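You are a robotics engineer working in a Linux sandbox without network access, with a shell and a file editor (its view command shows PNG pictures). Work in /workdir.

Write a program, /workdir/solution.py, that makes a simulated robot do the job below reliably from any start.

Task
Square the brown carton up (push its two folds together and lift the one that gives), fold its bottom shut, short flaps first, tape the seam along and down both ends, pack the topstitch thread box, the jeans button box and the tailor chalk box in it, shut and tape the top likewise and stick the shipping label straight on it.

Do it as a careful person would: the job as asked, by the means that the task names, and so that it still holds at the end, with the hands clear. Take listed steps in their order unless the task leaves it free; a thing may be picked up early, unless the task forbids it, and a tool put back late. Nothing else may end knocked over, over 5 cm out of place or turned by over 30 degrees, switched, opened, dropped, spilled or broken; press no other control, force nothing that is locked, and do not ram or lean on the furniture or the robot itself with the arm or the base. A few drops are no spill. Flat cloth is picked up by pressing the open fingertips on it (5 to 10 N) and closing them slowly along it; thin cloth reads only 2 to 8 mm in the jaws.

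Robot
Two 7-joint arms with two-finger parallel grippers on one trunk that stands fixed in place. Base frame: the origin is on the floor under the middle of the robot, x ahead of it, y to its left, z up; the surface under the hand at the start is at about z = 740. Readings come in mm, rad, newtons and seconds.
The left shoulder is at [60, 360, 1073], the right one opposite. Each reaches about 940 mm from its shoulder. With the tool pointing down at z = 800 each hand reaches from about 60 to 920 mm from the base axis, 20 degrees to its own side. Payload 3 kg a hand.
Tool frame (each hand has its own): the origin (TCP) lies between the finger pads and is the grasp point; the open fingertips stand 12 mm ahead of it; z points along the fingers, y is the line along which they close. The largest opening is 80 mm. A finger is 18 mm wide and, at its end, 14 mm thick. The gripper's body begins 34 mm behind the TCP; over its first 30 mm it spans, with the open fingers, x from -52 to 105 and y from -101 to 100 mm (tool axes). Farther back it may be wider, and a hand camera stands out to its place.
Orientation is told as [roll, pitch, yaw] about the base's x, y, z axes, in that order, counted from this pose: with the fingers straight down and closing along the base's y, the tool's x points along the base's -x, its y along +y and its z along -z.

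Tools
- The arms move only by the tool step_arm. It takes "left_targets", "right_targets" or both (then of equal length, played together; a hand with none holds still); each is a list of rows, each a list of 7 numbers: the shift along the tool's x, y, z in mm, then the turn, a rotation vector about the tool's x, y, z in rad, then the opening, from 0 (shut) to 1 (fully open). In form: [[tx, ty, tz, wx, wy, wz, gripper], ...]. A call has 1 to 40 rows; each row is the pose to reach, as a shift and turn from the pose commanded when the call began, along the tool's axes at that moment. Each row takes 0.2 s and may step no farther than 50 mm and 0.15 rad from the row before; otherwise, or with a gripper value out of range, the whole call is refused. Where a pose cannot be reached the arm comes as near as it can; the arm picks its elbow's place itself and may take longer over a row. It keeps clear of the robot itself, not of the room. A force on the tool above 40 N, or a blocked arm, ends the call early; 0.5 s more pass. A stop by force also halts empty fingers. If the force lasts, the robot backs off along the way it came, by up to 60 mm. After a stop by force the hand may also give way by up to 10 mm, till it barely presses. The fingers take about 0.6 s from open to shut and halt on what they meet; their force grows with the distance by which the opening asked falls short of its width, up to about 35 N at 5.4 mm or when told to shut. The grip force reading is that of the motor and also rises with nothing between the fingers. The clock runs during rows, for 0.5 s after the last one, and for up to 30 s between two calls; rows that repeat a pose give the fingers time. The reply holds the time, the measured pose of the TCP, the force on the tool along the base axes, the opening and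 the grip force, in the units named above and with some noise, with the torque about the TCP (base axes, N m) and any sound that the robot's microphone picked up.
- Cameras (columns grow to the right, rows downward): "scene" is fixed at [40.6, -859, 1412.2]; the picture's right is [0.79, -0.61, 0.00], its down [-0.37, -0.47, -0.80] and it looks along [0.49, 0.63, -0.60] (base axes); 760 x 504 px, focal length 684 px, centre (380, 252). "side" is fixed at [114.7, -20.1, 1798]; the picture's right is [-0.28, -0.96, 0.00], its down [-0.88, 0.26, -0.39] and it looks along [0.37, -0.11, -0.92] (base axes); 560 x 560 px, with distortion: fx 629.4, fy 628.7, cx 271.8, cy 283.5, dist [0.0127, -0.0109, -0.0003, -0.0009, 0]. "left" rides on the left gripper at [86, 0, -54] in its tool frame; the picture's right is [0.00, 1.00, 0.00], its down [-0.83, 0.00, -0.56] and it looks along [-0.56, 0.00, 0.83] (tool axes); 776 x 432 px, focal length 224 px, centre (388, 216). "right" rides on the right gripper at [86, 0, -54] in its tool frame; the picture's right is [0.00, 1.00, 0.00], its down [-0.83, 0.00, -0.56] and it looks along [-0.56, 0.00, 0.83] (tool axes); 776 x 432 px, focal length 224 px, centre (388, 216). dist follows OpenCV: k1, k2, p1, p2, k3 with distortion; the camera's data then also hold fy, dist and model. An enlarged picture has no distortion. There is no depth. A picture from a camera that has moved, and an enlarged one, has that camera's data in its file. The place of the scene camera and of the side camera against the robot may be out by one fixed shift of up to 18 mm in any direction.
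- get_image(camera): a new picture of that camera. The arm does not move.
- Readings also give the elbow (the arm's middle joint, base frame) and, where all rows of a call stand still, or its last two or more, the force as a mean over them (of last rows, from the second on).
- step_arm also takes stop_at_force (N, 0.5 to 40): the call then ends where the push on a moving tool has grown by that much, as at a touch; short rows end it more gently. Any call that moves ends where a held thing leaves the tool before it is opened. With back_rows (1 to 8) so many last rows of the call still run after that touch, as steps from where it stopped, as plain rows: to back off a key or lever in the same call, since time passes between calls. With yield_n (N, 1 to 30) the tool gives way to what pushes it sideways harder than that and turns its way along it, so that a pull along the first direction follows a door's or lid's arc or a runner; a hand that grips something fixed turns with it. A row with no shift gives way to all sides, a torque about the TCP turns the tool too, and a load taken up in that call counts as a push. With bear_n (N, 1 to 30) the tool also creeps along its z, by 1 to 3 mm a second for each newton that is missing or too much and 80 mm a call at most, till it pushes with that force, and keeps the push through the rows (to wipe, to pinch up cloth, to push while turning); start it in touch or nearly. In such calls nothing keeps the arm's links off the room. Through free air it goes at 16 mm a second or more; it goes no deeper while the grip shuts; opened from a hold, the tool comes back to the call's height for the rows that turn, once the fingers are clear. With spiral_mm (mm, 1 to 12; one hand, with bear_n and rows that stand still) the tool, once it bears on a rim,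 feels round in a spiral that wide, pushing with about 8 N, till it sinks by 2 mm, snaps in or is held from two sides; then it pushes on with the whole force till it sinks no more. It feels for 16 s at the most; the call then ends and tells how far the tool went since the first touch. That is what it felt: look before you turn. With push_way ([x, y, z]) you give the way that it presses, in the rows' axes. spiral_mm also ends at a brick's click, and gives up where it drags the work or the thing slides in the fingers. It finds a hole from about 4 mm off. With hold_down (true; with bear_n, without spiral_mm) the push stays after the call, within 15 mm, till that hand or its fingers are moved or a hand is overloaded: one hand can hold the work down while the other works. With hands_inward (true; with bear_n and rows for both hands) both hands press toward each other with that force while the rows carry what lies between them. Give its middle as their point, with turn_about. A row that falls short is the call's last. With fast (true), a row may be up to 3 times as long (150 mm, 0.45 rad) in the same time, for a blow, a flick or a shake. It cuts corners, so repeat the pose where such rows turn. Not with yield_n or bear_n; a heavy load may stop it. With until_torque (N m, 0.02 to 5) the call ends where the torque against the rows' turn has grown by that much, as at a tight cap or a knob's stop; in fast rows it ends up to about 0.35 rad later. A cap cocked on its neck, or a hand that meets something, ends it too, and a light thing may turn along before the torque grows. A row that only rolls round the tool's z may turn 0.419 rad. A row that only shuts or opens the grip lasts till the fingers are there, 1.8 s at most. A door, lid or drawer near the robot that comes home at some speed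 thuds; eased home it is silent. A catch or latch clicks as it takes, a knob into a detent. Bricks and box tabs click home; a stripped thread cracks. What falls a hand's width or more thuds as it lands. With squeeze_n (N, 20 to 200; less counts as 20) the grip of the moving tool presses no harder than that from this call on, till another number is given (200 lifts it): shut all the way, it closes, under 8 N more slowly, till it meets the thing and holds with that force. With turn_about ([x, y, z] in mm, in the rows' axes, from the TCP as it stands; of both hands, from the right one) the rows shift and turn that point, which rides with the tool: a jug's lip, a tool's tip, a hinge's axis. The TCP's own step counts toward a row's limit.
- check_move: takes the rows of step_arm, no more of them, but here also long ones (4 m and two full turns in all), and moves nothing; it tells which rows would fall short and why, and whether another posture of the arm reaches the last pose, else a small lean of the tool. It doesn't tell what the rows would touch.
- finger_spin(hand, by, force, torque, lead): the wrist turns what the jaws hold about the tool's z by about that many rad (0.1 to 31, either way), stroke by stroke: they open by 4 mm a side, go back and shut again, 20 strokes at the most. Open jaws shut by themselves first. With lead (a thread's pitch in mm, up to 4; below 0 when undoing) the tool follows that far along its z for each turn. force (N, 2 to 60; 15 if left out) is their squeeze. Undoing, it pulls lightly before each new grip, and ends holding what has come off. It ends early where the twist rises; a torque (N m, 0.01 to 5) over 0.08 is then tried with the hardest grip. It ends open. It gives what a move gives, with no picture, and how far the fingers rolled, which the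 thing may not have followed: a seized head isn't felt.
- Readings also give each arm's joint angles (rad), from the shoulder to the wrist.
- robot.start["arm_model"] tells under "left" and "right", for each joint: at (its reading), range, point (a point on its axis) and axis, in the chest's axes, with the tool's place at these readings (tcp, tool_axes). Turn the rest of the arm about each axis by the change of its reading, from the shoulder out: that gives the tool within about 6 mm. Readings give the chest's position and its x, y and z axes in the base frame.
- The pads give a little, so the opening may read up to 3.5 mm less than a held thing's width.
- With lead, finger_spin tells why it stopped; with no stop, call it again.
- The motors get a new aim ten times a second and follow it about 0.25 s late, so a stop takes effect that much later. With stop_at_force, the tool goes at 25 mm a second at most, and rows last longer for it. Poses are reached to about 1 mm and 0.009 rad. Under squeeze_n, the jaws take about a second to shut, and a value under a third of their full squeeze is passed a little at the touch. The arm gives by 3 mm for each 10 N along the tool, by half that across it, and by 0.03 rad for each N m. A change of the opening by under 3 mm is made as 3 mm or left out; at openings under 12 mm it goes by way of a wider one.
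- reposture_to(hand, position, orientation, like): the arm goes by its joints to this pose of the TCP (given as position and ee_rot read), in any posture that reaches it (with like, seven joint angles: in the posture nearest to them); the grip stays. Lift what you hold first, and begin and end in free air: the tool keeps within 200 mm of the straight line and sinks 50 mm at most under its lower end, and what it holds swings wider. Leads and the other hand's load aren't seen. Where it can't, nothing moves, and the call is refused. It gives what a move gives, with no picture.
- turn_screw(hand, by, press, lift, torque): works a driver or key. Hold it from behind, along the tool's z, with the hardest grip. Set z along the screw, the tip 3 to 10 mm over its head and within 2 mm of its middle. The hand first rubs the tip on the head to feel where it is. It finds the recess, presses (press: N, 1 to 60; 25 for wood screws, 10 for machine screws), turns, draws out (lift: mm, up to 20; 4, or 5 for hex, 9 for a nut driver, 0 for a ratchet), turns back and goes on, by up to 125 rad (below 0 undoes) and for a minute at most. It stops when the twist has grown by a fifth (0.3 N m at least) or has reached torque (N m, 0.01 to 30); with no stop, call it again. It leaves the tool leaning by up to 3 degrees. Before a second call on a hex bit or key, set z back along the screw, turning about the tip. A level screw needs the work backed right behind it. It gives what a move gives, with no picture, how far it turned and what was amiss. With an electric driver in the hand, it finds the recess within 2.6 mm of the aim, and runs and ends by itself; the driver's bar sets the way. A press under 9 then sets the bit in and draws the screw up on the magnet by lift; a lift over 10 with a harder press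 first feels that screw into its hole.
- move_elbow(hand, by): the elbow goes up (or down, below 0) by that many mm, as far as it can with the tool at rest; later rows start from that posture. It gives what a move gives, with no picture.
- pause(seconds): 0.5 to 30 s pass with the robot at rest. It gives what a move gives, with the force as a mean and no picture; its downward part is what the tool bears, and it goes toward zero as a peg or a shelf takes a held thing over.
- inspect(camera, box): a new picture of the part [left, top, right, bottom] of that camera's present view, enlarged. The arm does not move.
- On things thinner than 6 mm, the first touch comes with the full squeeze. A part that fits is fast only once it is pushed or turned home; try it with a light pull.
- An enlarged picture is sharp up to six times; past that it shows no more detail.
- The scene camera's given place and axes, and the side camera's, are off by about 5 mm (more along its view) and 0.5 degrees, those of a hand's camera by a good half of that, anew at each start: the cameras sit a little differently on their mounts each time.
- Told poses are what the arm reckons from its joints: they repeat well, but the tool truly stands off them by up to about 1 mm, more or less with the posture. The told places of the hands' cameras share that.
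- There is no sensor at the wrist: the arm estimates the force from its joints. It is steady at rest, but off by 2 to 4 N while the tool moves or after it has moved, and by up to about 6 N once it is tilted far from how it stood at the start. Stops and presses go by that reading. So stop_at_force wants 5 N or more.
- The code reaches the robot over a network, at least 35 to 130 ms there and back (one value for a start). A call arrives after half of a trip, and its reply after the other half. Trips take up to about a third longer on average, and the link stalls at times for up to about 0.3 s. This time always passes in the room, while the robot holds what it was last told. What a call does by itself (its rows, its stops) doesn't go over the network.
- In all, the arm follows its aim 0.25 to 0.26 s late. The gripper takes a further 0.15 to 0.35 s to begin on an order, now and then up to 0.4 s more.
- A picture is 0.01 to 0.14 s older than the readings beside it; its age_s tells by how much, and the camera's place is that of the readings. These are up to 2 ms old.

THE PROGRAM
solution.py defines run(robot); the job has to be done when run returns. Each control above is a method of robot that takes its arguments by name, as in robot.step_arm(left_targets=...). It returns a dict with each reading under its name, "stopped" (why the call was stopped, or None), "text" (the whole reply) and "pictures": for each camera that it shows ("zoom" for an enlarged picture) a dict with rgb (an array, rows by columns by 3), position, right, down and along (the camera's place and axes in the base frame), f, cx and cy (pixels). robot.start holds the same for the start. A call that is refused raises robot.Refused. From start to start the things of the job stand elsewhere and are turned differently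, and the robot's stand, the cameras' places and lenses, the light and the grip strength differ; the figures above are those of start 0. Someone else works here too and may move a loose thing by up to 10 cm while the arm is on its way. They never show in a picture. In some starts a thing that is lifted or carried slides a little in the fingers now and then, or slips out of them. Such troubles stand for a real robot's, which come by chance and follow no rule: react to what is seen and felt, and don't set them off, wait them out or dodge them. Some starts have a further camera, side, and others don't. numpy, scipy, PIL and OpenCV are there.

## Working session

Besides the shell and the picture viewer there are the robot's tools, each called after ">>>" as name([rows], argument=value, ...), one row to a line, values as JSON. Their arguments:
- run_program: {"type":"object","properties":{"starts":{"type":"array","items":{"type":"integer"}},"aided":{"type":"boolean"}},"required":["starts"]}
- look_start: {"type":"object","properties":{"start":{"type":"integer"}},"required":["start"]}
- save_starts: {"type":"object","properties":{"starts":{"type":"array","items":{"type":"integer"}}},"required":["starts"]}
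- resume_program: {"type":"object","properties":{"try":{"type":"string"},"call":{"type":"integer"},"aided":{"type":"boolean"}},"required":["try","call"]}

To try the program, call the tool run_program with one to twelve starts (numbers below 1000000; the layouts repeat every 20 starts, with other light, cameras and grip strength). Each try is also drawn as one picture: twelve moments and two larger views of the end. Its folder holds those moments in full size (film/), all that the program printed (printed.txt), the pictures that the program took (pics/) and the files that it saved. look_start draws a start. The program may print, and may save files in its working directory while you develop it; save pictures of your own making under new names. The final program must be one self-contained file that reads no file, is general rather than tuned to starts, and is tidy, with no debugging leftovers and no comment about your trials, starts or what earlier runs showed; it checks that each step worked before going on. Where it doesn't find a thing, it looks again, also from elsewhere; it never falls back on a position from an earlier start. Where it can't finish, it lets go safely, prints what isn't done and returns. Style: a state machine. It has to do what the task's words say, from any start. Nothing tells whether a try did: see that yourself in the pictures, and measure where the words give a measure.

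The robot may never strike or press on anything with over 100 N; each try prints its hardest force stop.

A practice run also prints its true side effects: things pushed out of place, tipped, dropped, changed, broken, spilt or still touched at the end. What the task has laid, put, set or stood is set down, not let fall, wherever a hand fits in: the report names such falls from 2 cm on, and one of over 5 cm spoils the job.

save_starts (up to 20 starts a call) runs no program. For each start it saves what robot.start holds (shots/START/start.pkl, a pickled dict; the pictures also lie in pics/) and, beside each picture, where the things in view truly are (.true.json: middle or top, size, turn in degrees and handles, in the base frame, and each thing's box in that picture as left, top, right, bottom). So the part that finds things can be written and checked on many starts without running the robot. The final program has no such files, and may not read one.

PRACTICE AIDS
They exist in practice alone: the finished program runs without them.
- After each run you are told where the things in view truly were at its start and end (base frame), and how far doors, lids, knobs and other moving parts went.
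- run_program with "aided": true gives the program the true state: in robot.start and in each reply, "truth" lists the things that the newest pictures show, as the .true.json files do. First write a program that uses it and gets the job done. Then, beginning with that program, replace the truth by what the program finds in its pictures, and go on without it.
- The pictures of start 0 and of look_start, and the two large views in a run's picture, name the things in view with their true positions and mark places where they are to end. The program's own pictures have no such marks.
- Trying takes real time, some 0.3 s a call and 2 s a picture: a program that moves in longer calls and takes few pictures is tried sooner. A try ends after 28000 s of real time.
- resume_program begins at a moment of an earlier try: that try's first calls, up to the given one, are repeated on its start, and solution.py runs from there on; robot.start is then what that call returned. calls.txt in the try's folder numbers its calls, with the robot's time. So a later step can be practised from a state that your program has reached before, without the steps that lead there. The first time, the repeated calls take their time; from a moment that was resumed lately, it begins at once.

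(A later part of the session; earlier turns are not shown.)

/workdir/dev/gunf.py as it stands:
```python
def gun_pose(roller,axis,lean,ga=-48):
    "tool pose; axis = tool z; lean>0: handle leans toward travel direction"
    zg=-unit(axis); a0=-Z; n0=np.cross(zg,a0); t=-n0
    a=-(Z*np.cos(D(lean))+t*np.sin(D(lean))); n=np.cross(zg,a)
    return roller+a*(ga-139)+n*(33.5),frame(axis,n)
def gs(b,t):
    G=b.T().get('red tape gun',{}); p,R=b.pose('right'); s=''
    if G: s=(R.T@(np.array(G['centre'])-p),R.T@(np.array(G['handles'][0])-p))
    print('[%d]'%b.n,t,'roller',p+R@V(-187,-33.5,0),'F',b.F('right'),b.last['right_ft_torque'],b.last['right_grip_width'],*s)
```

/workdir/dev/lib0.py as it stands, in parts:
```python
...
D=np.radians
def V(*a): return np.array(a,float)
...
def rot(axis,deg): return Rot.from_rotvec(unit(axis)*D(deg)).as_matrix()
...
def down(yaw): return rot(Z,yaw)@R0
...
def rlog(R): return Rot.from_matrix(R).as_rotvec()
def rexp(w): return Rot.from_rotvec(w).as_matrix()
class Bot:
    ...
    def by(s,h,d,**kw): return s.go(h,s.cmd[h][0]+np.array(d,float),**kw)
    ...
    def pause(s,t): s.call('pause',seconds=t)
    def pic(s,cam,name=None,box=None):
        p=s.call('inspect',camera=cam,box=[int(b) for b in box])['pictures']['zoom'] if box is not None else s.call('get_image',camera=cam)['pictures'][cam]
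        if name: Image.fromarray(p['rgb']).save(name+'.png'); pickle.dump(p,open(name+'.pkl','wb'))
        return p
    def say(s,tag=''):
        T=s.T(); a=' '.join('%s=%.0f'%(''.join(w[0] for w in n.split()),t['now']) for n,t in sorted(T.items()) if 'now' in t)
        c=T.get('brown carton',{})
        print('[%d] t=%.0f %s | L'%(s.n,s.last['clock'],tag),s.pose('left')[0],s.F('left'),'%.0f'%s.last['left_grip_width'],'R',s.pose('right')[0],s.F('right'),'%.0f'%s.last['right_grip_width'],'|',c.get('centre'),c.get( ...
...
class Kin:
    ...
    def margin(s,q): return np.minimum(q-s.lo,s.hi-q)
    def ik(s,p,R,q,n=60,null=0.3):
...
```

View /workdir/start0/pics/000_scene.png

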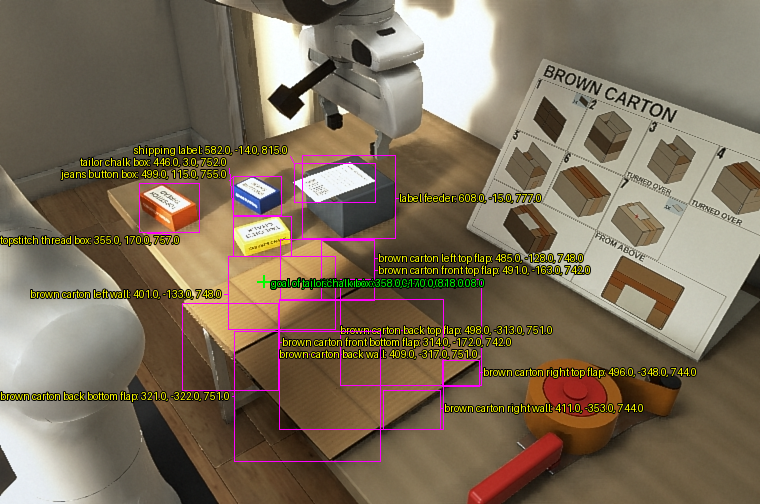

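```bash
cd /workdir; ls runs/016_start7 runs/016_start7/film runs/013_start7; cat runs/013_start7/printed.txt; cat runs/016_start7/printed.txt; cat shots/7/pics/*side*.true.json 2>/dev/null | head -c 3000; ls shots/7/pics
```

```text
runs/013_start7:
calls.txt
film
film.png
pics
printed.txt
s0.pkl
s0.png
s1.pkl
s1.png
solution.py

runs/016_start7:
calls.txt
film
film.png
pics
printed.txt
s0.pkl
s0.png
s1.pkl
s1.png
s2.pkl
s2.png
solution.py

runs/016_start7/film:
00_52s.png
01_58s.png
02_58s.png
03_61s.png
04_66s.png
05_66s.png
06_66s.png
07_66s.png
08_72s.png
09_76s.png
10_76s.png
11_77s.png
  [3] stopped: stopped in row 10 (right hand): the force on the tool changed by as much as was asked; the commanded pose now lies on the row's line, as far along as the tool got
[4] t=9 push | L [485.6 -76.8 753.7] [-0.4  2.3 -0.7] 64 R [ 485.  -464.6  754. ] [ 0.7 -0.2 -0.2] 64 | [485.0, -196.0, 742.0] -90.0 0 btf=0 bw=178 ftf=0 lbf=0 ltf=0 lw=2 rbf=-0 rtf=-0 rw=2
[ 485.  -464.6  754. ]
[6] t=12 6 | L [486.8 -70.7 753.3] [-0.1 15.9  3.8] 64 R [ 485.  -457.6  765. ] [  0.  -16.7  -0.5] 64 | [486.0, -189.0, 744.0] -90.0 1 btf=0 bw=178 ftf=0 lbf=0 ltf=0 lw=2 rbf=-0 rtf=-0 rw=2
[8] t=14 12 | L [487.  -70.2 753.2] [ 0.1 17.1  3.7] 64 R [ 485.5 -456.5  780.9] [ -0.5 -17.1  -0.8] 64 | [486.0, -188.0, 748.0] -90.0 3 bw=178 fbf=0 ftf=0 lbf=0 ltf=0 lw=2 rbf=-0 rtf=-0 rw=2
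[10] t=18 25 | L [486.9 -69.6 753.1] [-0.1 18.9  4. ] 64 R [ 485.7 -451.8  813.7] [  0.1 -21.5   1.5] 64 | [486.0, -187.0, 758.0] -90.0 8 bw=178 fbf=0 ftf=0 lbf=0 ltf=0 lw=2 rbf=-0 rtf=-0 rw=2
[12] t=23 45 | L [486.5 -70.1 753.4] [ 0.4 12.7  0.1] 64 R [ 486.  -419.5  857.6] [ -0.4 -10.9   6. ] 64 | [486.0, -191.0, 743.0] -90.0 0 bbf=-0 btf=-0 bw=137 ftf=0 lbf=-0 ltf=-0 lw=43 rbf=-0 rtf=-0 rw=43
[14] t=27 60 | L [486.5 -69.5 754.9] [-0.  14.6 -1. ] 64 R [ 486.3 -388.6  883.7] [-0.7 -9.6 12. ] 64 | [486.0, -192.0, 745.0] -90.0 2 bbf=-0 btf=-0 bw=120 ftf=0 lbf=-0 ltf=0 lw=60 rbf=-0 rtf=-0 rw=60
[16] t=30 70 | L [486.6 -69.4 756.1] [-2.7 12.3 -3.7] 64 R [ 486.3 -364.1  896.1] [-1.5 -8.7 13.7] 64 | [486.0, -193.0, 746.0] -90.0 2 bbf=-0 btf=0 bw=108 ftf=0 lbf=-0 ltf=0 lw=72 rbf=-0 rtf=-0 rw=72
[18] t=34 80 | L [486.6 -69.6 756.2] [-2.1 11.1 -3.4] 64 R [ 486.6 -337.9  903.2] [-1.2 -7.1 17. ] 64 | [486.0, -193.0, 747.0] -90.0 3 bbf=0 btf=0 bw=97 ftf=0 lbf=-0 ltf=0 lw=83 rbf=-0 rtf=-0 rw=83
[20] t=36 84 | L [487.2 -67.9 756.7] [-0.8 16.3 -0.4] 64 R [ 486.7 -328.5  904.6] [-1.1 -9.6 14.7] 64 | [487.0, -194.0, 747.0] -90.0 3 bbf=0 btf=0 bw=93 ftf=0 lbf=-0 ltf=0 lw=87 rbf=-0 rtf=-0 rw=87
[23] t=40 75 | L [486.5 -70.5 756.3] [-0.9  7.7 -0.7] 64 R [ 486.9 -350.4  900.5] [-0.5 -4.2 15.6] 64 | [486.0, -194.0, 747.0] -90.0 3 bbf=0 btf=0 bw=102 ftf=0 lbf=-0 ltf=0 lw=78 rbf=-0 rtf=-0 rw=78
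[25] t=43 65 | L [486.6 -70.7 756.5] [-0.7  7.5 -0.7] 64 R [ 487.  -376.6  891.3] [ 2.1 -7.2 15. ] 64 | [487.0, -194.0, 747.0] -90.0 3 bbf=0 btf=0 bw=113 ftf=-0 lbf=-0 ltf=0 lw=67 rbf=-0 rtf=-0 rw=67
[27] t=46 55 | L [486.7 -70.6 756.4] [-0.6  7.8 -0.6] 64 R [ 486.7 -400.   877.3] [  0.9 -10.5  13.2] 64 | [487.0, -194.0, 746.0] -90.0 2 bbf=0 btf=0 bw=123 ftf=-0 lbf=-0 ltf=0 lw=57 rbf=-0 rtf=-0 rw=57
[29] t=49 45 | L [486.6 -70.1 756.3] [-0.9  8.9 -0.4] 64 R [ 486.5 -420.3  859.4] [  1.4 -10.   11.3] 64 | [487.0, -193.0, 746.0] -90.0 2 bbf=0 btf=0 bw=134 ftf=-0 lbf=0 ltf=0 lw=46 rbf=-0 rtf=-0 rw=46
[31] t=53 rel | L [485.9 -73.9 756.9] [0.  1.5 0.2] 64 R [ 485.  -456.3  854.9] [-0.2  0.6 -0.9] 64 | [485.0, -198.0, 745.0] -90.0 2 bw=144 fbf=0 ftf=-0 lbf=0 ltf=0 lw=36 rbf=-0 rtf=-0 rw=36
[32] t=74 rel | L [485.9 -73.9 757. ] [0.  1.5 0.2] 64 R [ 485.  -456.3  854.9] [-0.2  0.6 -0.9] 64 | [485.0, -198.0, 745.0] -90.0 2 bw=144 fbf=0 ftf=-0 lbf=0 ltf=0 lw=36 rbf=-0 rtf=-0 rw=36
92.71901631355286
[1] t=56 free | L [439.7 -19.5 959.1] [ 0.1  2.8 -2. ] 80 R [ 449.7 -649.3 1060.9] [ 0.1  0.7 -1.7] 80 | [485.0, -198.0, 742.0] -90.0 0 bbf=0 btf=0 bw=145 fbf=0 ftf=-0 lbf=0 ltf=0 lw=35
[ 485. -320.  832.]
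[0.955, 0.635, 0.321, 1.803, -1.33, 0.941, 0.595]
[9] t=66 pinch | L [ 394.3 -245.4  873.1] [-0.4  0.9 -0.1] 6 R [ 449.9 -649.3 1060.9] [ 0.3  0.6 -1.4] 80 | [506.0, -193.0, 757.0] -90.0 8 bbf=-9 btf=0 bw=148 fbf=0 ftf=2 lbf=0 ltf=-0 lw=32 rbf=-0 rw=32
[13] t=70 30 | L [ 415.2 -245.2  958.6] [-0.7 -0.8  0.1] 5 R [ 450.1 -649.2 1060.8] [ 0.8  0.1 -1.3] 80 | [470.0, -189.0, 812.0] -90.0 36 bbf=-6 btf=0 bw=151 fbf=0 ftf=2 lbf=0 ltf=-0 lw=29 rbf=-0 rw=29
[0.744, 0.545, 0.445, 1.717, -0.937, 0.902, 0.136]
[16] t=73 60 | L [ 467.2 -245.2  994.2] [-1.   1.1  0.6] 3 R [ 449.8 -649.4 1060.7] [ 0.4  0.3 -0.3] 80 | [476.0, -179.0, 849.0] -90.0 60 bbf=-6 btf=0 bw=160 fbf=0 ftf=2 lbf=0 ltf=-1 lw=20 rbf=-0 rw=20
[0.604, 0.632, 0.543, 1.485, -0.628, 1.045, -0.227]
  [19] left off by 22 mm 0.02 rad
[19] t=76 90 | L [ 522.3 -247.1  996.3] [-3.9 -0.4 32.3] 3 R [ 449.4 -649.1 1061.2] [ 0.8  0.  -1.5] 80 | [517.0, -172.0, 865.0] -90.0 84 bbf=-4 btf=-0 bw=176 fbf=-0 ftf=7 lbf=0 ltf=-6 lw=4 rbf=-0 rw=4
[0.579, 0.862, 0.581, 1.079, -0.447, 1.3, -0.468]
23.90865683555603
{"time_s": 0.0, "things": [{"name": "brown carton", "centre": [485.0, -200.0, 742.0], "size": [220.0, 101.0, 4.0], "yaw": -90.0, "tilt": 0, "foot_top_z": [740.0, 743.0]}, {"name": "topstitch thread box", "centre": [515.0, 164.0, 757.0], "size": [100.0, 50.0, 34.0], "yaw": 78.0, "tilt": 0, "foot_top_z": [740.0, 774.0], "box": [102, 220, 171, 270]}, {"name": "brown carton inside", "top": [440.0, -200.0, 818.0], "size": [208.0, 138.0], "yaw": -90.0}, {"name": "jeans button box", "centre": [348.0, -5.0, 755.0], "size": [75.0, 48.0, 30.0], "yaw": -48.0, "tilt": 0, "foot_top_z": [740.0, 770.0], "box": [192, 326, 248, 379]}, {"name": "tailor chalk box", "centre": [327.0, 236.0, 752.0], "size": [80.0, 52.0, 24.0], "yaw": 91.0, "tilt":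 0, "foot_top_z": [740.0, 764.0], "box": [44, 329, 102, 367]}, {"name": "shipping label", "centre": [595.0, 80.0, 815.0], "size": [76.0, 114.0, 0.0], "yaw": -90.0, "tilt": 0, "foot_top_z": [814.0, 816.0], "box": [160, 160, 216, 229]}, {"name": "label feeder", "centre": [621.0, 80.0, 777.0], "size": [120.0, 118.0, 75.0], "yaw": -90.0, "tilt": 0, "foot_top_z": [740.0, 815.0], "box": [151, 146, 233, 228]}, {"name": "brown carton back top flap", "centre": [574.0, -350.0, 751.0], "handles": [[603.0, -350.0, 751.0]], "moves": "turns", "axis": [0.0, 1.0, 0.0], "pivot": [535.0, -350.0, 751.0], "now": 0.0, "shut_open": [90.0, 0.0], "box": [374, 221, 438, 270]}, {"name": "brown carton front top flap", "centre": [574.0, -200.0, 742.0], "handles": [[603.0, -200.0, 742.0]], "moves": "turns", "axis": [0.0, -1.0, 0.0], "pivot": [536.0, -200.0, 742.0], "now": 0.0, "shut_open": [90.0, 0.0], "box": [291, 214, 376, 263]}, {"name": "brown carton left top flap", "centre": [570.0, -165.0, 748.0], "handles": [[600.0, -165.0, 748.0]], "moves": "turns", "axis": [0.0, 1.0, -0.03], "pivot": [532.0, -165.0, 748.0], "now": 0.0, "shut_open": [90.0, 0.0], "box": [287, 215, 373, 264]}, {"name": "brown carton back wall", "centre": [485.0, -350.0, 751.0], "moves": "turns", "axis": [-1.0, 0.0, 0.0], "pivot": [485.0, -460.0, 749.0], "now": 178.0, "shut_open": [90.0, 0.0], "box": [366, 261, 500, 335]}, {"name": "carton leaflet", "centre": [814.0, -250.0, 873.0], "size": [420.0, 193.0, 265.0], "yaw": -90.0, "tilt": 0, "foot_top_z": [740.0, 1005.0], "box": [269, -6, 465, 167]}, {"name": "brown carton right top flap", "centre": [570.0, -385.0, 744.0], "handles": [[599.0, -385.0, 744.0]], "moves": "turns", "axis": [0.0, -1.0, 0.03], "pivot": [531.0, -385.0, 744.0], "now": -0.0, "shut_open": [90.0, 0.0]}, {"name":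 "brown carton left wall", "centre": [485.0, -165.0, 748.0], "moves": "turns", "axis": [-1.0, 0.0, 0.0], "pivot": [485.0, -240.0, 749.0], "now": 2.0, "shut_open": [90.0, 0.0], "box": [278, 254, 371, 317]}, {"name": "brown carton right wall", "centre": [485.0, -385.0, 744.0], "moves": "turns", "axis": [-1.0, 0.0, 0.0], "pivot": [485.0, -310.0, 743.0], "now": 2.0, "shut_open": [90.0, 0.0]}, {"name": "brown carton back bottom flap", "centre": [396.0, -350.0, 7000_left.json
000_left.png
000_left.true.json
000_right.json
000_right.png
000_right.true.json
000_scene.json
000_scene.png
000_scene.true.json
000_side.json
000_side.png
000_side.true.json
```

```bash
cd /workdir; ls runs/002_start0 runs/003_start7 runs/004_start7; dev/mont -r 016 -c 2 -w 760 s0 s1 s2 film/05_66s
```

```text
runs/002_start0:
calls.txt
feeder.png
film
film.png
fold.png
gun.png
gun2.png
leaf.png
leaf1.png
leaf2.png
leaf3.png
leaf4.png
pics
printed.txt
solution.py

runs/003_start7:
calls.txt
film
film.png
pics
printed.txt
solution.py
top.pkl
top.png
v0.pkl
v0.png
v1.pkl
v1.png
v2.pkl
v2.png
v3.pkl
v3.png
v4.pkl
v4.png

runs/004_start7:
calls.txt
film
film.png
pics
printed.txt
s0.pkl
s0.png
s1.pkl
s1.png
s2.pkl
s2.png
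s3.pkl
s3.png
solution.py
/workdir/runs/016_start7 4
```

View /workdir/v/a.png

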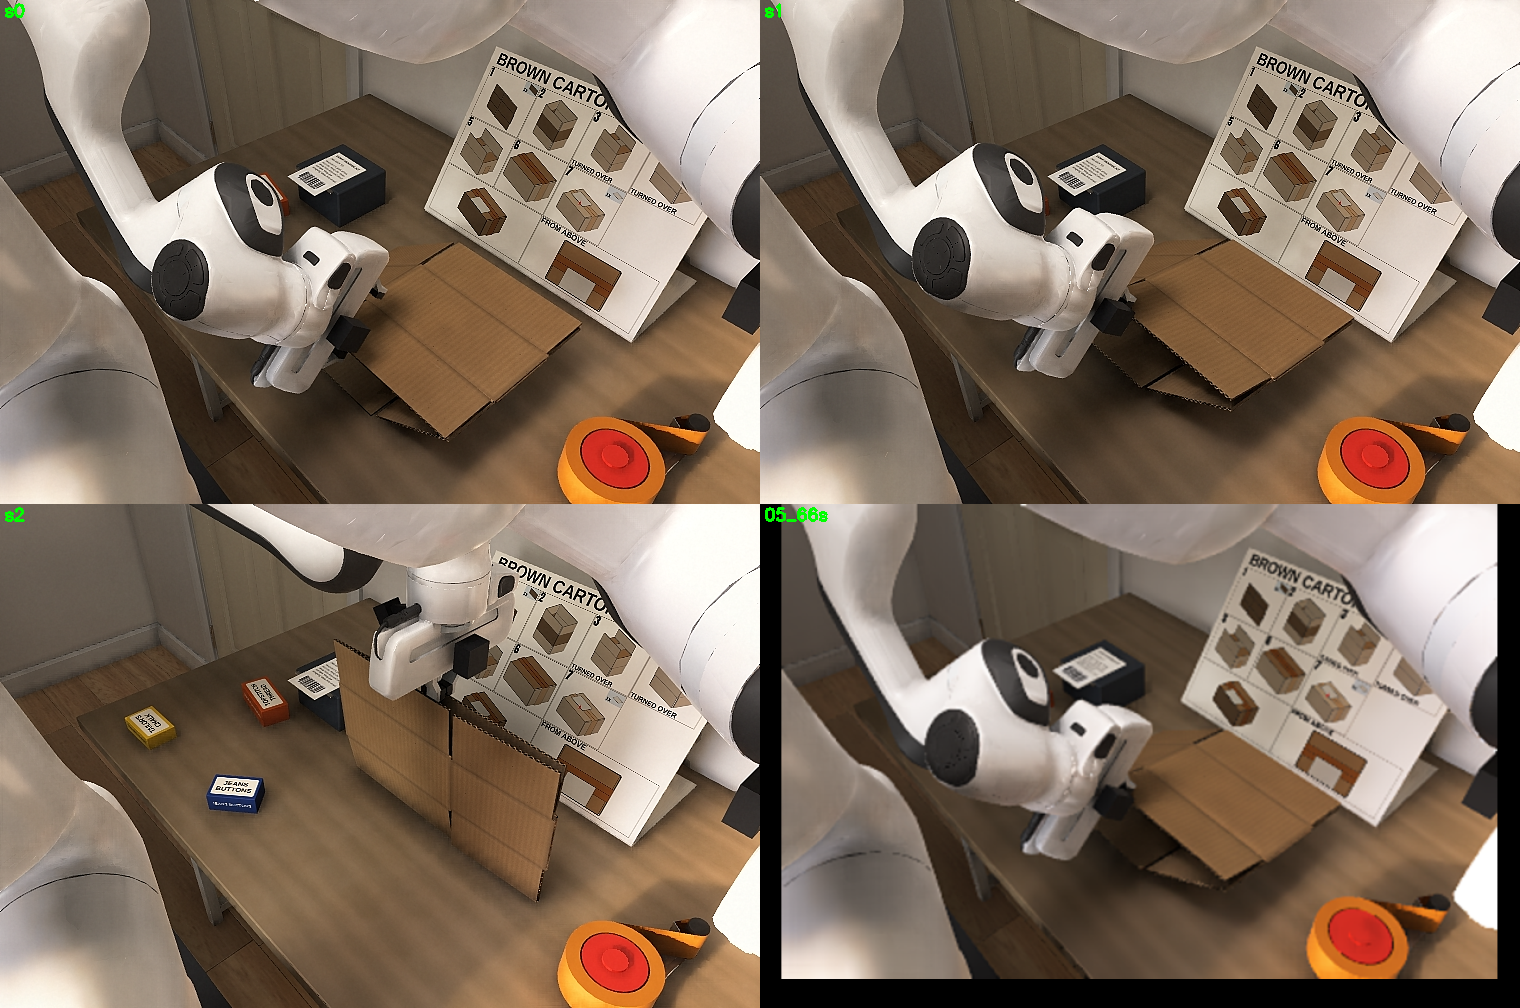

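```bash
cd /workdir; python3 - <<'E'
import cv2,numpy as np
a=[cv2.imread(f) for f in ['runs/002_start0/gun.png','runs/002_start0/gun2.png','runs/002_start0/leaf.png','runs/002_start0/feeder.png']]
a=[cv2.resize(i,(760,504)) for i in a]
cv2.imwrite('v/a.png',np.vstack([np.hstack(a[:2]),np.hstack(a[2:])]))
E
ls runs/007_start7 runs/008_start7 runs/009_start7 runs/010_start7 runs/011_start7
```

```text
runs/007_start7:
calls.txt
film
film.png
pics
printed.txt
s0.pkl
s0.png
s1.pkl
s1.png
solution.py

runs/008_start7:
calls.txt
film
film.png
printed.txt
solution.py

runs/009_start7:
calls.txt
film
film.png
l0.pkl
l0.png
pics
printed.txt
solution.py
t0.pkl
t0.png
t1.pkl
t1.png
t2.pkl
t2.png
t3.pkl
t3.png
t4.pkl
t4.png
t5.pkl
t5.png

runs/010_start7:
calls.txt
film
film.png
pics
printed.txt
solution.py
t0.pkl
t0.png
t1.pkl
t1.png
t2.pkl
t2.png
t3.pkl
t3.png
t4.pkl
t4.png
t5.pkl
t5.png

runs/011_start7:
calls.txt
film
film.png
pics
printed.txt
solution.py
t0.pkl
t0.png
t1.pkl
t1.png
t2.pkl
t2.png
t3.pkl
t3.png
```

View /workdir/v/a.png

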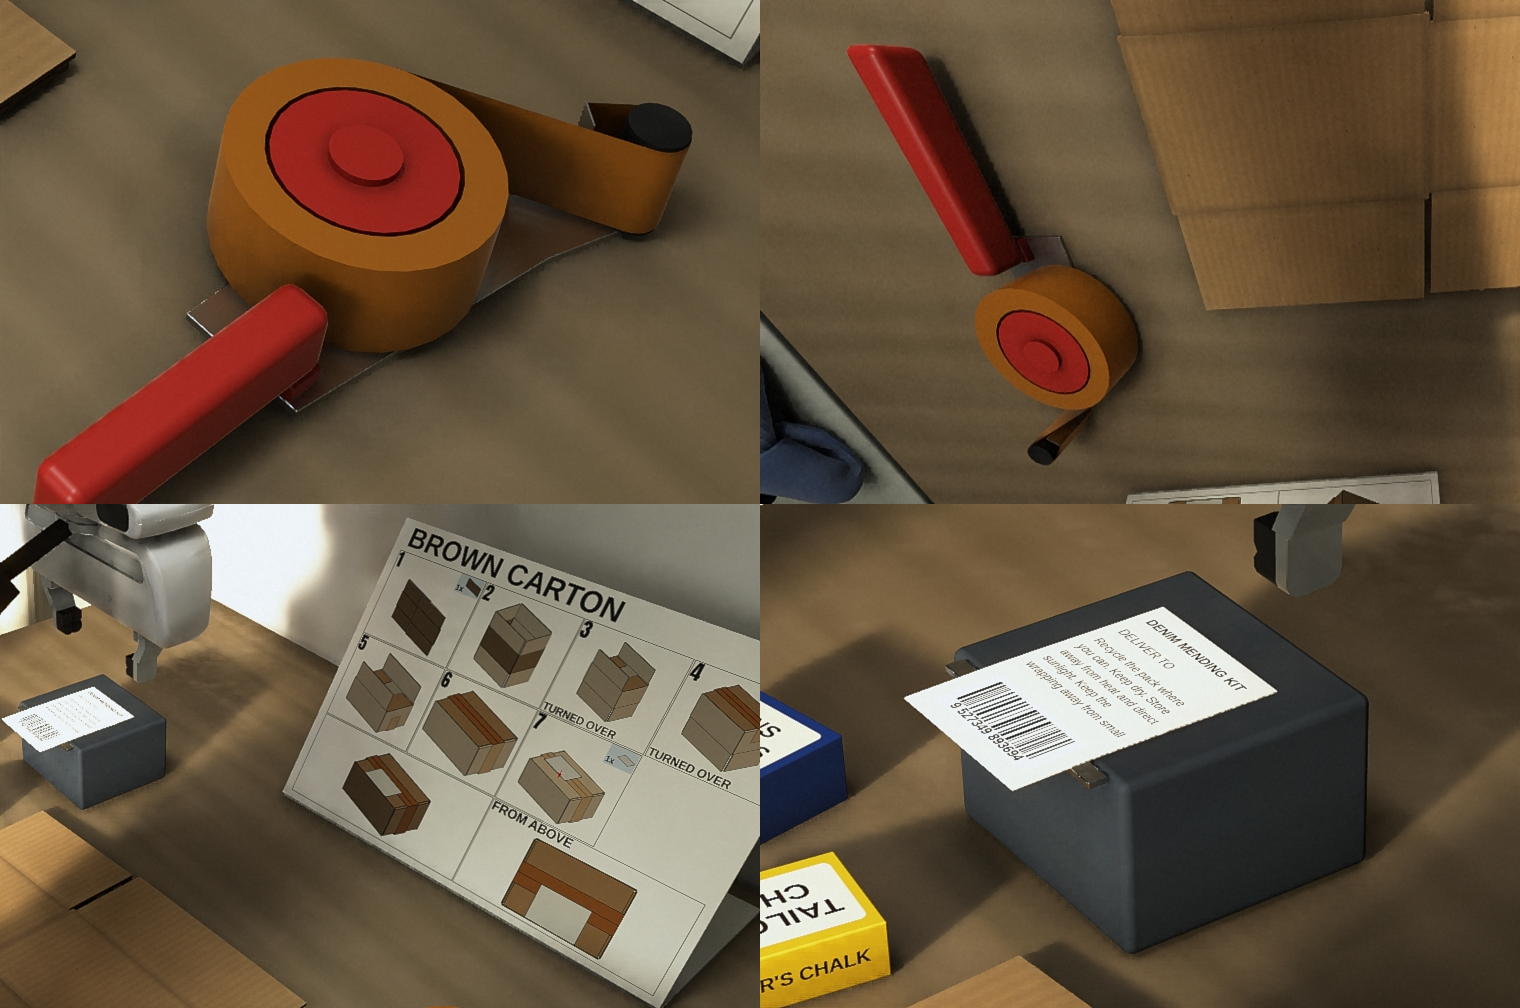

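```bash
cd /workdir; cat > dev/e10.py <<'E'
def run(robot):
    b=Bot(robot); u=-Y
    b.say('0')
    b.by('left',-u*60+Z*10,v=5); b.pause(0.6); b.say('left off')
    b.by('left',-u*100+Z*250); 
    T=b.T(); th0=T['right wall']['now']; B=np.array(T['right wall']['pivot']); print(T['right wall'],T['brown carton'])
    p0=b.cmd['right'][0]
    def st(th): return {'right':(p0+u*150*(np.cos(D(th))-np.cos(D(th0)))+Z*150*(np.sin(D(th))-np.sin(D(th0))),)}
    for th in (95,105,115,125,135,145):
        b.run([st(th-5),st(th)],v=5); b.pause(0.6); b.say(str(th))
    b.pic('scene','s0')
    for th in (135,120,105,90):
        b.run([st(th+5),st(th)],v=8); b.pause(0.6); b.say(str(th))
    b.by('right',Z*40+u*40,v=5); b.pause(1); b.say('rel'); b.pic('scene','s1')
E
dev/mk e10.py
```

```text
(no output)
```

>>> resume_program(try="013_start7", call=20, aided=true)

```text
start 7: the program ran to its end; ended at 77 s after 27 calls; force stops 1, the hardest at 40 N; side effects: none; picture: runs/017_start7/film.png
truly, at the start (base frame, mm): brown carton middle [485.0, -200.0, 742.0], turned -90.0 degrees; topstitch thread box middle [515.0, 164.0, 757.0], turned 78.0 degrees; brown carton inside top [440.0, -200.0, 818.0], turned -90.0 degrees; jeans button box middle [348.0, -5.0, 755.0], turned -48.0 degrees; tailor chalk box middle [327.0, 236.0, 752.0], turned 91.0 degrees; shipping label middle [595.0, 80.0, 815.0], turned -90.0 degrees; label feeder middle [621.0, 80.0, 777.0], turned -90.0 degrees; brown carton back top flap middle [574.0, -350.0, 751.0], turned to 0.0 degrees (shut 90.0, open 0.0); brown carton front top flap middle [574.0, -200.0, 742.0], turned to 0.0 degrees (shut 90.0, open 0.0); brown carton left top flap middle [570.0, -165.0,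 748.0], turned to 0.0 degrees (shut 90.0, open 0.0); brown carton back wall middle [485.0, -350.0, 751.0], turned to 178.0 degrees (shut 90.0, open 0.0); carton leaflet middle [814.0, -250.0, 873.0], turned -90.0 degrees; brown carton right top flap middle [570.0, -385.0, 744.0], turned to -0.0 degrees (shut 90.0, open 0.0); brown carton left wall middle [485.0, -165.0, 748.0], turned to 2.0 degrees (shut 90.0, open 0.0); brown carton right wall middle [485.0, -385.0, 744.0], turned to 2.0 degrees (shut 90.0, open 0.0); brown carton back bottom flap middle [396.0, -350.0, 751.0], turned to 0.0 degrees (shut 90.0, open 0.0)
truly, at the end (base frame, mm): brown carton middle [485.0, -200.0, 742.0], turned -90.0 degrees; topstitch thread box middle [515.0, 164.0, 757.0], turned 78.0 degrees; jeans button box middle [348.0, -5.0, 755.0], turned -48.0 degrees; tailor chalk box middle [327.0, 236.0, 752.0], turned 91.0 degrees; shipping label middle [595.0, 88.0, 815.0], turned -93.0 degrees; brown carton right wall middle [485.0, -309.0, 819.0], turned to 92.1 degrees (shut 90.0, open 0.0); brown carton right top flap middle [570.0, -309.0, 819.0], turned to -0.0 degrees (shut 90.0, open 0.0); brown carton right bottom flap middle [400.0, -310.0, 819.0], turned to -0.0 degrees (shut 90.0, open 0.0); brown carton back wall middle [485.0, -195.0, 895.0], turned to 87.9 degrees (shut 90.0, open 0.0); brown carton back top flap middle [574.0, -195.0, 895.0], turned to 0.0 degrees (shut 90.0, open 0.0); brown carton back bottom flap middle [396.0, -195.0, 895.0], turned to 0.0 degrees (shut 90.0, open 0.0); brown carton left wall middle [485.0, -86.0, 819.0], turned to 92.1 degrees (shut 90.0, open 0.0); brown carton front top flap middle [574.0, -200.0, 742.0], turned to 0.0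 degrees (shut 90.0, open 0.0); brown carton front bottom flap middle [396.0, -200.0, 742.0], turned to 0.0 degrees (shut 90.0, open 0.0); red tape gun middle [469.0, -571.0, 769.0], turned 10.0 degrees; brown carton left top flap middle [570.0, -86.0, 819.0], turned to 0.0 degrees (shut 90.0, open 0.0)
truly, parts that move: brown carton back top flap turns from 90 (shut) to 0 (open) degrees: 0 at the start, 0 to 0 on the way, 0 at the end; brown carton front top flap turns from 90 (shut) to 0 (open) degrees: 0 at the start, 0 to 0 on the way, 0 at the end; brown carton left top flap turns from 90 (shut) to 0 (open) degrees: 0 at the start, 0 to 0 on the way, 0 at the end; brown carton back wall turns from 90 (shut) to 0 (open) degrees: 178 at the start, 45 to 178 on the way, 87.9 at the end; brown carton right top flap turns from 90 (shut) to 0 (open) degrees: -0 at the start, -0 to -0 on the way, -0 at the end; brown carton left wall turns from 90 (shut) to 0 (open) degrees: 2 at the start, 2 to 135 on the way, 92.1 at the end; brown carton right wall turns from 90 (shut) to 0 (open) degrees: 2 at the start, 2 to 135 on the way, 92.1 at the end; brown carton back bottom flap turns from 90 (shut) to 0 (open) degrees: 0 at the start, 0 to 0 on the way, 0 at the end
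rbf=-0 rtf=-0 rw=96
[7] t=49 105 | L [ 486.5   80.5 1021.2] [-0.1  2.1 -0.5] 64 R [ 486.7 -271.2  900.8] [-0.5  2.4 17.1] 64 | [487.0, -193.0, 742.0] -90.0 0 bbf=0 btf=0 bw=74 fbf=0 ftf=0 lbf=0 ltf=0 lw=106 rbf=-0 rtf=-0 rw=106
[9] t=52 115 | L [ 486.6   80.5 1021.2] [-0.1  2.2 -0.5] 64 R [ 486.4 -245.2  891.5] [ 0.8  5.2 14.8] 64 | [487.0, -193.0, 742.0] -90.0 0 bbf=0 btf=0 bw=64 fbf=0 ftf=0 lbf=0 ltf=0 lw=116 rbf=-0 rtf=-0 rw=116
[11] t=55 125 | L [ 486.7   80.3 1021.1] [ 1.1  2.3 -0.1] 64 R [ 484.8 -225.3  871.5] [ 0.4 -0.2  1.5] 64 | [485.0, -205.0, 742.0] -90.0 0 bbf=0 btf=0 bw=49 fbf=0 ftf=0 lbf=0 ltf=0 lw=131 rbf=-0 rtf=-0 rw=131
[13] t=58 135 | L [ 486.4   80.2 1021.3] [ 0.8  2.3 -1.1] 64 R [ 486.9 -208.2  863.9] [-1.1 -9.6 22.6] 64 | [487.0, -195.0, 742.0] -90.0 0 bbf=0 btf=0 bw=45 fbf=0 ftf=0 lbf=0 ltf=0 lw=135 rbf=-0 rtf=-0 rw=135
  [14] ['stops so far: 1, the hardest at 40 N', 'stopped in row 3 (right hand): the force on the tool passed its limit at 40 N (the readings are from after the stop); the commanded pose is now the me']
[15] t=60 145 | L [ 486.7   80.2 1021.1] [0.  0.5 0.6] 64 R [ 488.3 -206.1  864.2] [-0.4  0.3  3.1] 64 | [487.0, -193.0, 742.0] -90.0 0 bbf=0 btf=0 bw=45 fbf=0 ftf=0 lbf=0 ltf=0 lw=135 rbf=-0 rtf=-0 rw=135
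  [17] ['stops so far: 1, the hardest at 40 N']
[18] t=63 135 | L [ 486.6   80.3 1021.1] [-0.2  1.2 -0.1] 64 R [ 487.5 -205.5  863.9] [1.7 4.4 9.5] 64 | [486.0, -193.0, 742.0] -90.0 0 bbf=0 btf=0 bw=45 fbf=0 ftf=0 ltf=0 lw=135 rbf=-0 rtf=-0 rw=135
  [19] ['stops so far: 1, the hardest at 40 N']
[20] t=66 120 | L [ 486.7   80.3 1021.1] [-1.   0.7  0.3] 64 R [ 486.2 -238.2  884.3] [-1.2  1.9  0.4] 64 | [485.0, -199.0, 742.0] -90.0 0 bbf=0 btf=0 bw=58 fbf=0 ftf=0 ltf=0 lw=122 rbf=-0 rtf=-0 rw=122
  [21] ['stops so far: 1, the hardest at 40 N']
[22] t=69 105 | L [ 486.7   80.3 1021.1] [-0.9  0.7  0.3] 64 R [ 486.3 -275.1  899.9] [1.1 1.7 0.7] 64 | [485.0, -200.0, 742.0] -90.0 0 bbf=0 btf=0 bw=73 fbf=0 ftf=0 ltf=0 lw=107 rbf=-0 rtf=-0 rw=107
  [23] ['stops so far: 1, the hardest at 40 N']
[24] t=72 90 | L [ 486.7   80.3 1021.1] [-1.   0.7  0.3] 64 R [ 486.3 -313.7  905.8] [-1.1  1.9  3.6] 64 | [485.0, -200.0, 742.0] -90.0 0 bbf=0 btf=0 bw=88 fbf=0 ftf=0 ltf=0 lw=92 rbf=-0 rtf=-0 rw=92
  [25] ['stops so far: 1, the hardest at 40 N']
[26] t=77 rel | L [ 486.7   80.3 1021.1] [-0.6  2.8 -0.8] 64 R [ 486.1 -353.3  944.6] [-0.   0.8 -1.3] 64 | [485.0, -200.0, 742.0] -90.0 0 bbf=0 btf=0 bw=88 fbf=0 ftf=0 lw=92 rbf=-0 rtf=-0 rw=92
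```

```bash
cd /workdir
cat > dev/ik1.py <<'E'
exec(open('/workdir/dev/lib0.py').read()); exec(open('/workdir/dev/gunf.py').read())
st=pickle.load(open('/workdir/shots/7/start.pkl','rb')); k=Kin(st,'right'); kl=Kin(st,'left')
print(k.lo,k.hi)
def path(c,psi,top):
    ax=rot(Z,psi)@X; t=np.cross(Z,ax); C=V(c[0],c[1],top); out=[]
    for s,z,l in ((-123,-50,-20),(-123,0,0),(-110,13,15),(-55,13,30),(0,13,40),(55,13,50),(110,13,60),(123,0,65),(123,-55,70),(123,-55,50),(123,-55,25)):
        out.append(gun_pose(C+t*s+Z*z,ax,l))
    return out
g=V(469,-571,769)-48*rot(Z,10)@X
q0,_=k.ik(g+Z*250,down(10),k.at)
for psi in (0,20,45,70,90,110):
  for c in ((450,-200),(520,-200),(450,-100),(450,-300)):
    res=[]
    for top in (915,840):
        P=path(c,psi,top); q=q0.copy(); p0,Ra=g+Z*250,down(10); m=9; ok=True
        for a in np.linspace(0,1,12):
            q,o=k.ik(p0+a*(P[0][0]-p0),Ra@rexp(a*rlog(Ra.T@P[0][1])),q)
        Q=[]
        for p,R in P:
            q,o=k.ik(p,R,q); ok&=o; Q.append(q)
        M=np.array([k.margin(q) for q in Q]); res.append('%s %.2f j%d'%(ok,M.min(),M.min(0).argmin()+1))
    print(psi,c,res,np.round(Q[0],1),np.round(Q[8],1))
E
python3 dev/ik1.py
```

```text
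[-2.9 -1.7 -2.9  0.1 -2.9 -0.6 -3.6] [2.9 1.7 2.9 3.  2.9 3.1 2.1]
0 (450, -200) ['False 0.00 j4', 'False 0.00 j4'] [-1.3 -1.2  1.9  3.  -2.7  1.2  1.5] [-1.  -1.   2.1  2.2 -1.5  0.8 -1.5]
0 (520, -200) ['False 0.00 j5', 'False 0.00 j5'] [-1.5 -1.2  1.9  2.9 -2.8  1.2  1.5] [-1.2 -1.   2.1  2.  -1.6  0.7 -1.4]
0 (450, -100) ['False 0.00 j4', 'True 0.02 j4'] [-0.9 -1.   1.7  3.  -2.5  0.9  1.2] [-1.1 -1.1  2.2  1.9 -1.3  0.8 -1.7]
0 (450, -300) ['False 0.00 j2', 'False 0.00 j4'] [-1.8 -1.4  2.   3.  -2.7  1.6  1.7] [-1.  -0.9  2.1  2.4 -1.7  0.8 -1.2]
20 (450, -200) ['False 0.00 j2', 'False 0.00 j5'] [-1.6 -1.5  2.   2.9 -2.8  1.7  1.7] [-0.7 -0.9  2.1  2.5 -1.9  0.8 -1.1]
20 (520, -200) ['False 0.00 j2', 'False 0.00 j5'] [ 1.4  1.5 -1.2  2.7 -2.9  1.6  1.8] [ 1.9  0.6 -0.7  2.4 -2.2  1.1 -1.2]
20 (450, -100) ['False 0.00 j5', 'False 0.00 j5'] [-1.3 -1.3  1.9  2.9 -2.8  1.4  1.6] [-0.8 -1.   2.1  2.2 -1.7  0.7 -1.3]
20 (450, -300) ['False 0.00 j2', 'False 0.00 j2'] [ 1.  -1.7 -2.   2.4 -2.3 -0.1 -2.6] [-0.6 -0.9  2.   2.7 -2.   0.8 -0.9]
45 (450, -200) ['False 0.00 j4', 'False 0.00 j4'] [-0.1  0.3 -0.2  2.5  2.   1.4  0.7] [ 2.5 -1.4 -2.3  2.9  2.4  1.5 -2.5]
45 (520, -200) ['False 0.00 j5', 'True 0.00 j5'] [-0.4  0.4  0.1  2.2  2.   1.3  0.8] [ 2.4 -1.4 -2.2  2.8  2.5  1.3 -2.4]
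45 (450, -100) ['False 0.00 j2', 'False 0.00 j5'] [-0.3  0.2  0.2  2.5  2.2  1.3  0.6] [ 2.8 -1.6 -2.1  2.7  2.6  1.6 -2.6]
45 (450, -300) ['False 0.00 j2', 'False 0.00 j4'] [-0.3  0.4 -0.3  2.3  1.9  1.5  0.8] [ 2.  -1.3 -2.5  3.   2.1  1.2 -2.4]
70 (450, -200) ['False 0.00 j2', 'False 0.00 j1'] [-0.1  0.5 -0.1  2.1  1.7  1.5  0.9] [-2.3  1.5 -0.5  3.  -1.7  0.4 -0. ]
70 (520, -200) ['False 0.00 j4', 'False 0.00 j4'] [-0.1  0.6 -0.   1.9  1.7  1.5  1. ] [ 1.8 -1.1 -2.1  3.   1.9  0.7 -1.9]
70 (450, -100) ['False 0.00 j4', 'False 0.00 j4'] [-0.   0.5  0.   2.1  1.9  1.4  0.9] [ 2.4 -1.3 -2.2  3.   2.3  1.  -2.3]
70 (450, -300) ['False 0.00 j2', 'False 0.00 j1'] [-0.2  0.6 -0.2  2.   1.6  1.7  0.9] [-1.6  1.4  0.   2.9 -2.5 -0.6  1.4]
90 (450, -200) ['False 0.00 j2', 'False 0.00 j1'] [-0.1  0.6 -0.   1.8  1.5  1.6  1. ] [ 1.6 -1.2  2.9  3.   2.9 -0.6  2.1]
90 (520, -200) ['False 0.00 j4', 'False 0.00 j4'] [-0.1  0.8  0.   1.5  1.5  1.6  1.1] [-0.5  0.3  0.2  3.   1.3  1.5 -1.3]
90 (450, -100) ['False 0.00 j1', 'False 0.00 j2'] [0.  0.6 0.1 1.8 1.6 1.5 1. ] [-1.3  1.7 -2.9  3.  -2.9 -0.2 -1.2]
90 (450, -300) ['False 0.00 j4', 'False 0.00 j4'] [-0.2  0.7 -0.1  1.8  1.4  1.8  1. ] [-0.9  0.2 -0.   3.   0.6  1.5 -1.3]
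110 (450, -200) ['True 0.05 j4', 'True 0.06 j4'] [-0.   0.8  0.1  1.6  1.3  1.8  1.1] [-0.2  0.3 -0.3  2.9  0.7  1.6 -1.3]
110 (520, -200) ['True 0.21 j4', 'True 0.24 j4'] [-0.   1.   0.1  1.2  1.3  1.8  1.3] [-0.4  0.3 -0.1  2.7  0.8  1.6 -1.2]
110 (450, -100) ['False 0.00 j4', 'False 0.00 j4'] [0.1 0.8 0.1 1.5 1.4 1.6 1.1] [-0.3  0.3  0.2  3.   1.1  1.5 -1.3]
110 (450, -300) ['True 0.27 j4', 'True 0.28 j4'] [-0.1  0.8 -0.   1.5  1.2  1.9  1.1] [-0.5  0.4 -0.3  2.7  0.4  1.7 -1.3]
```

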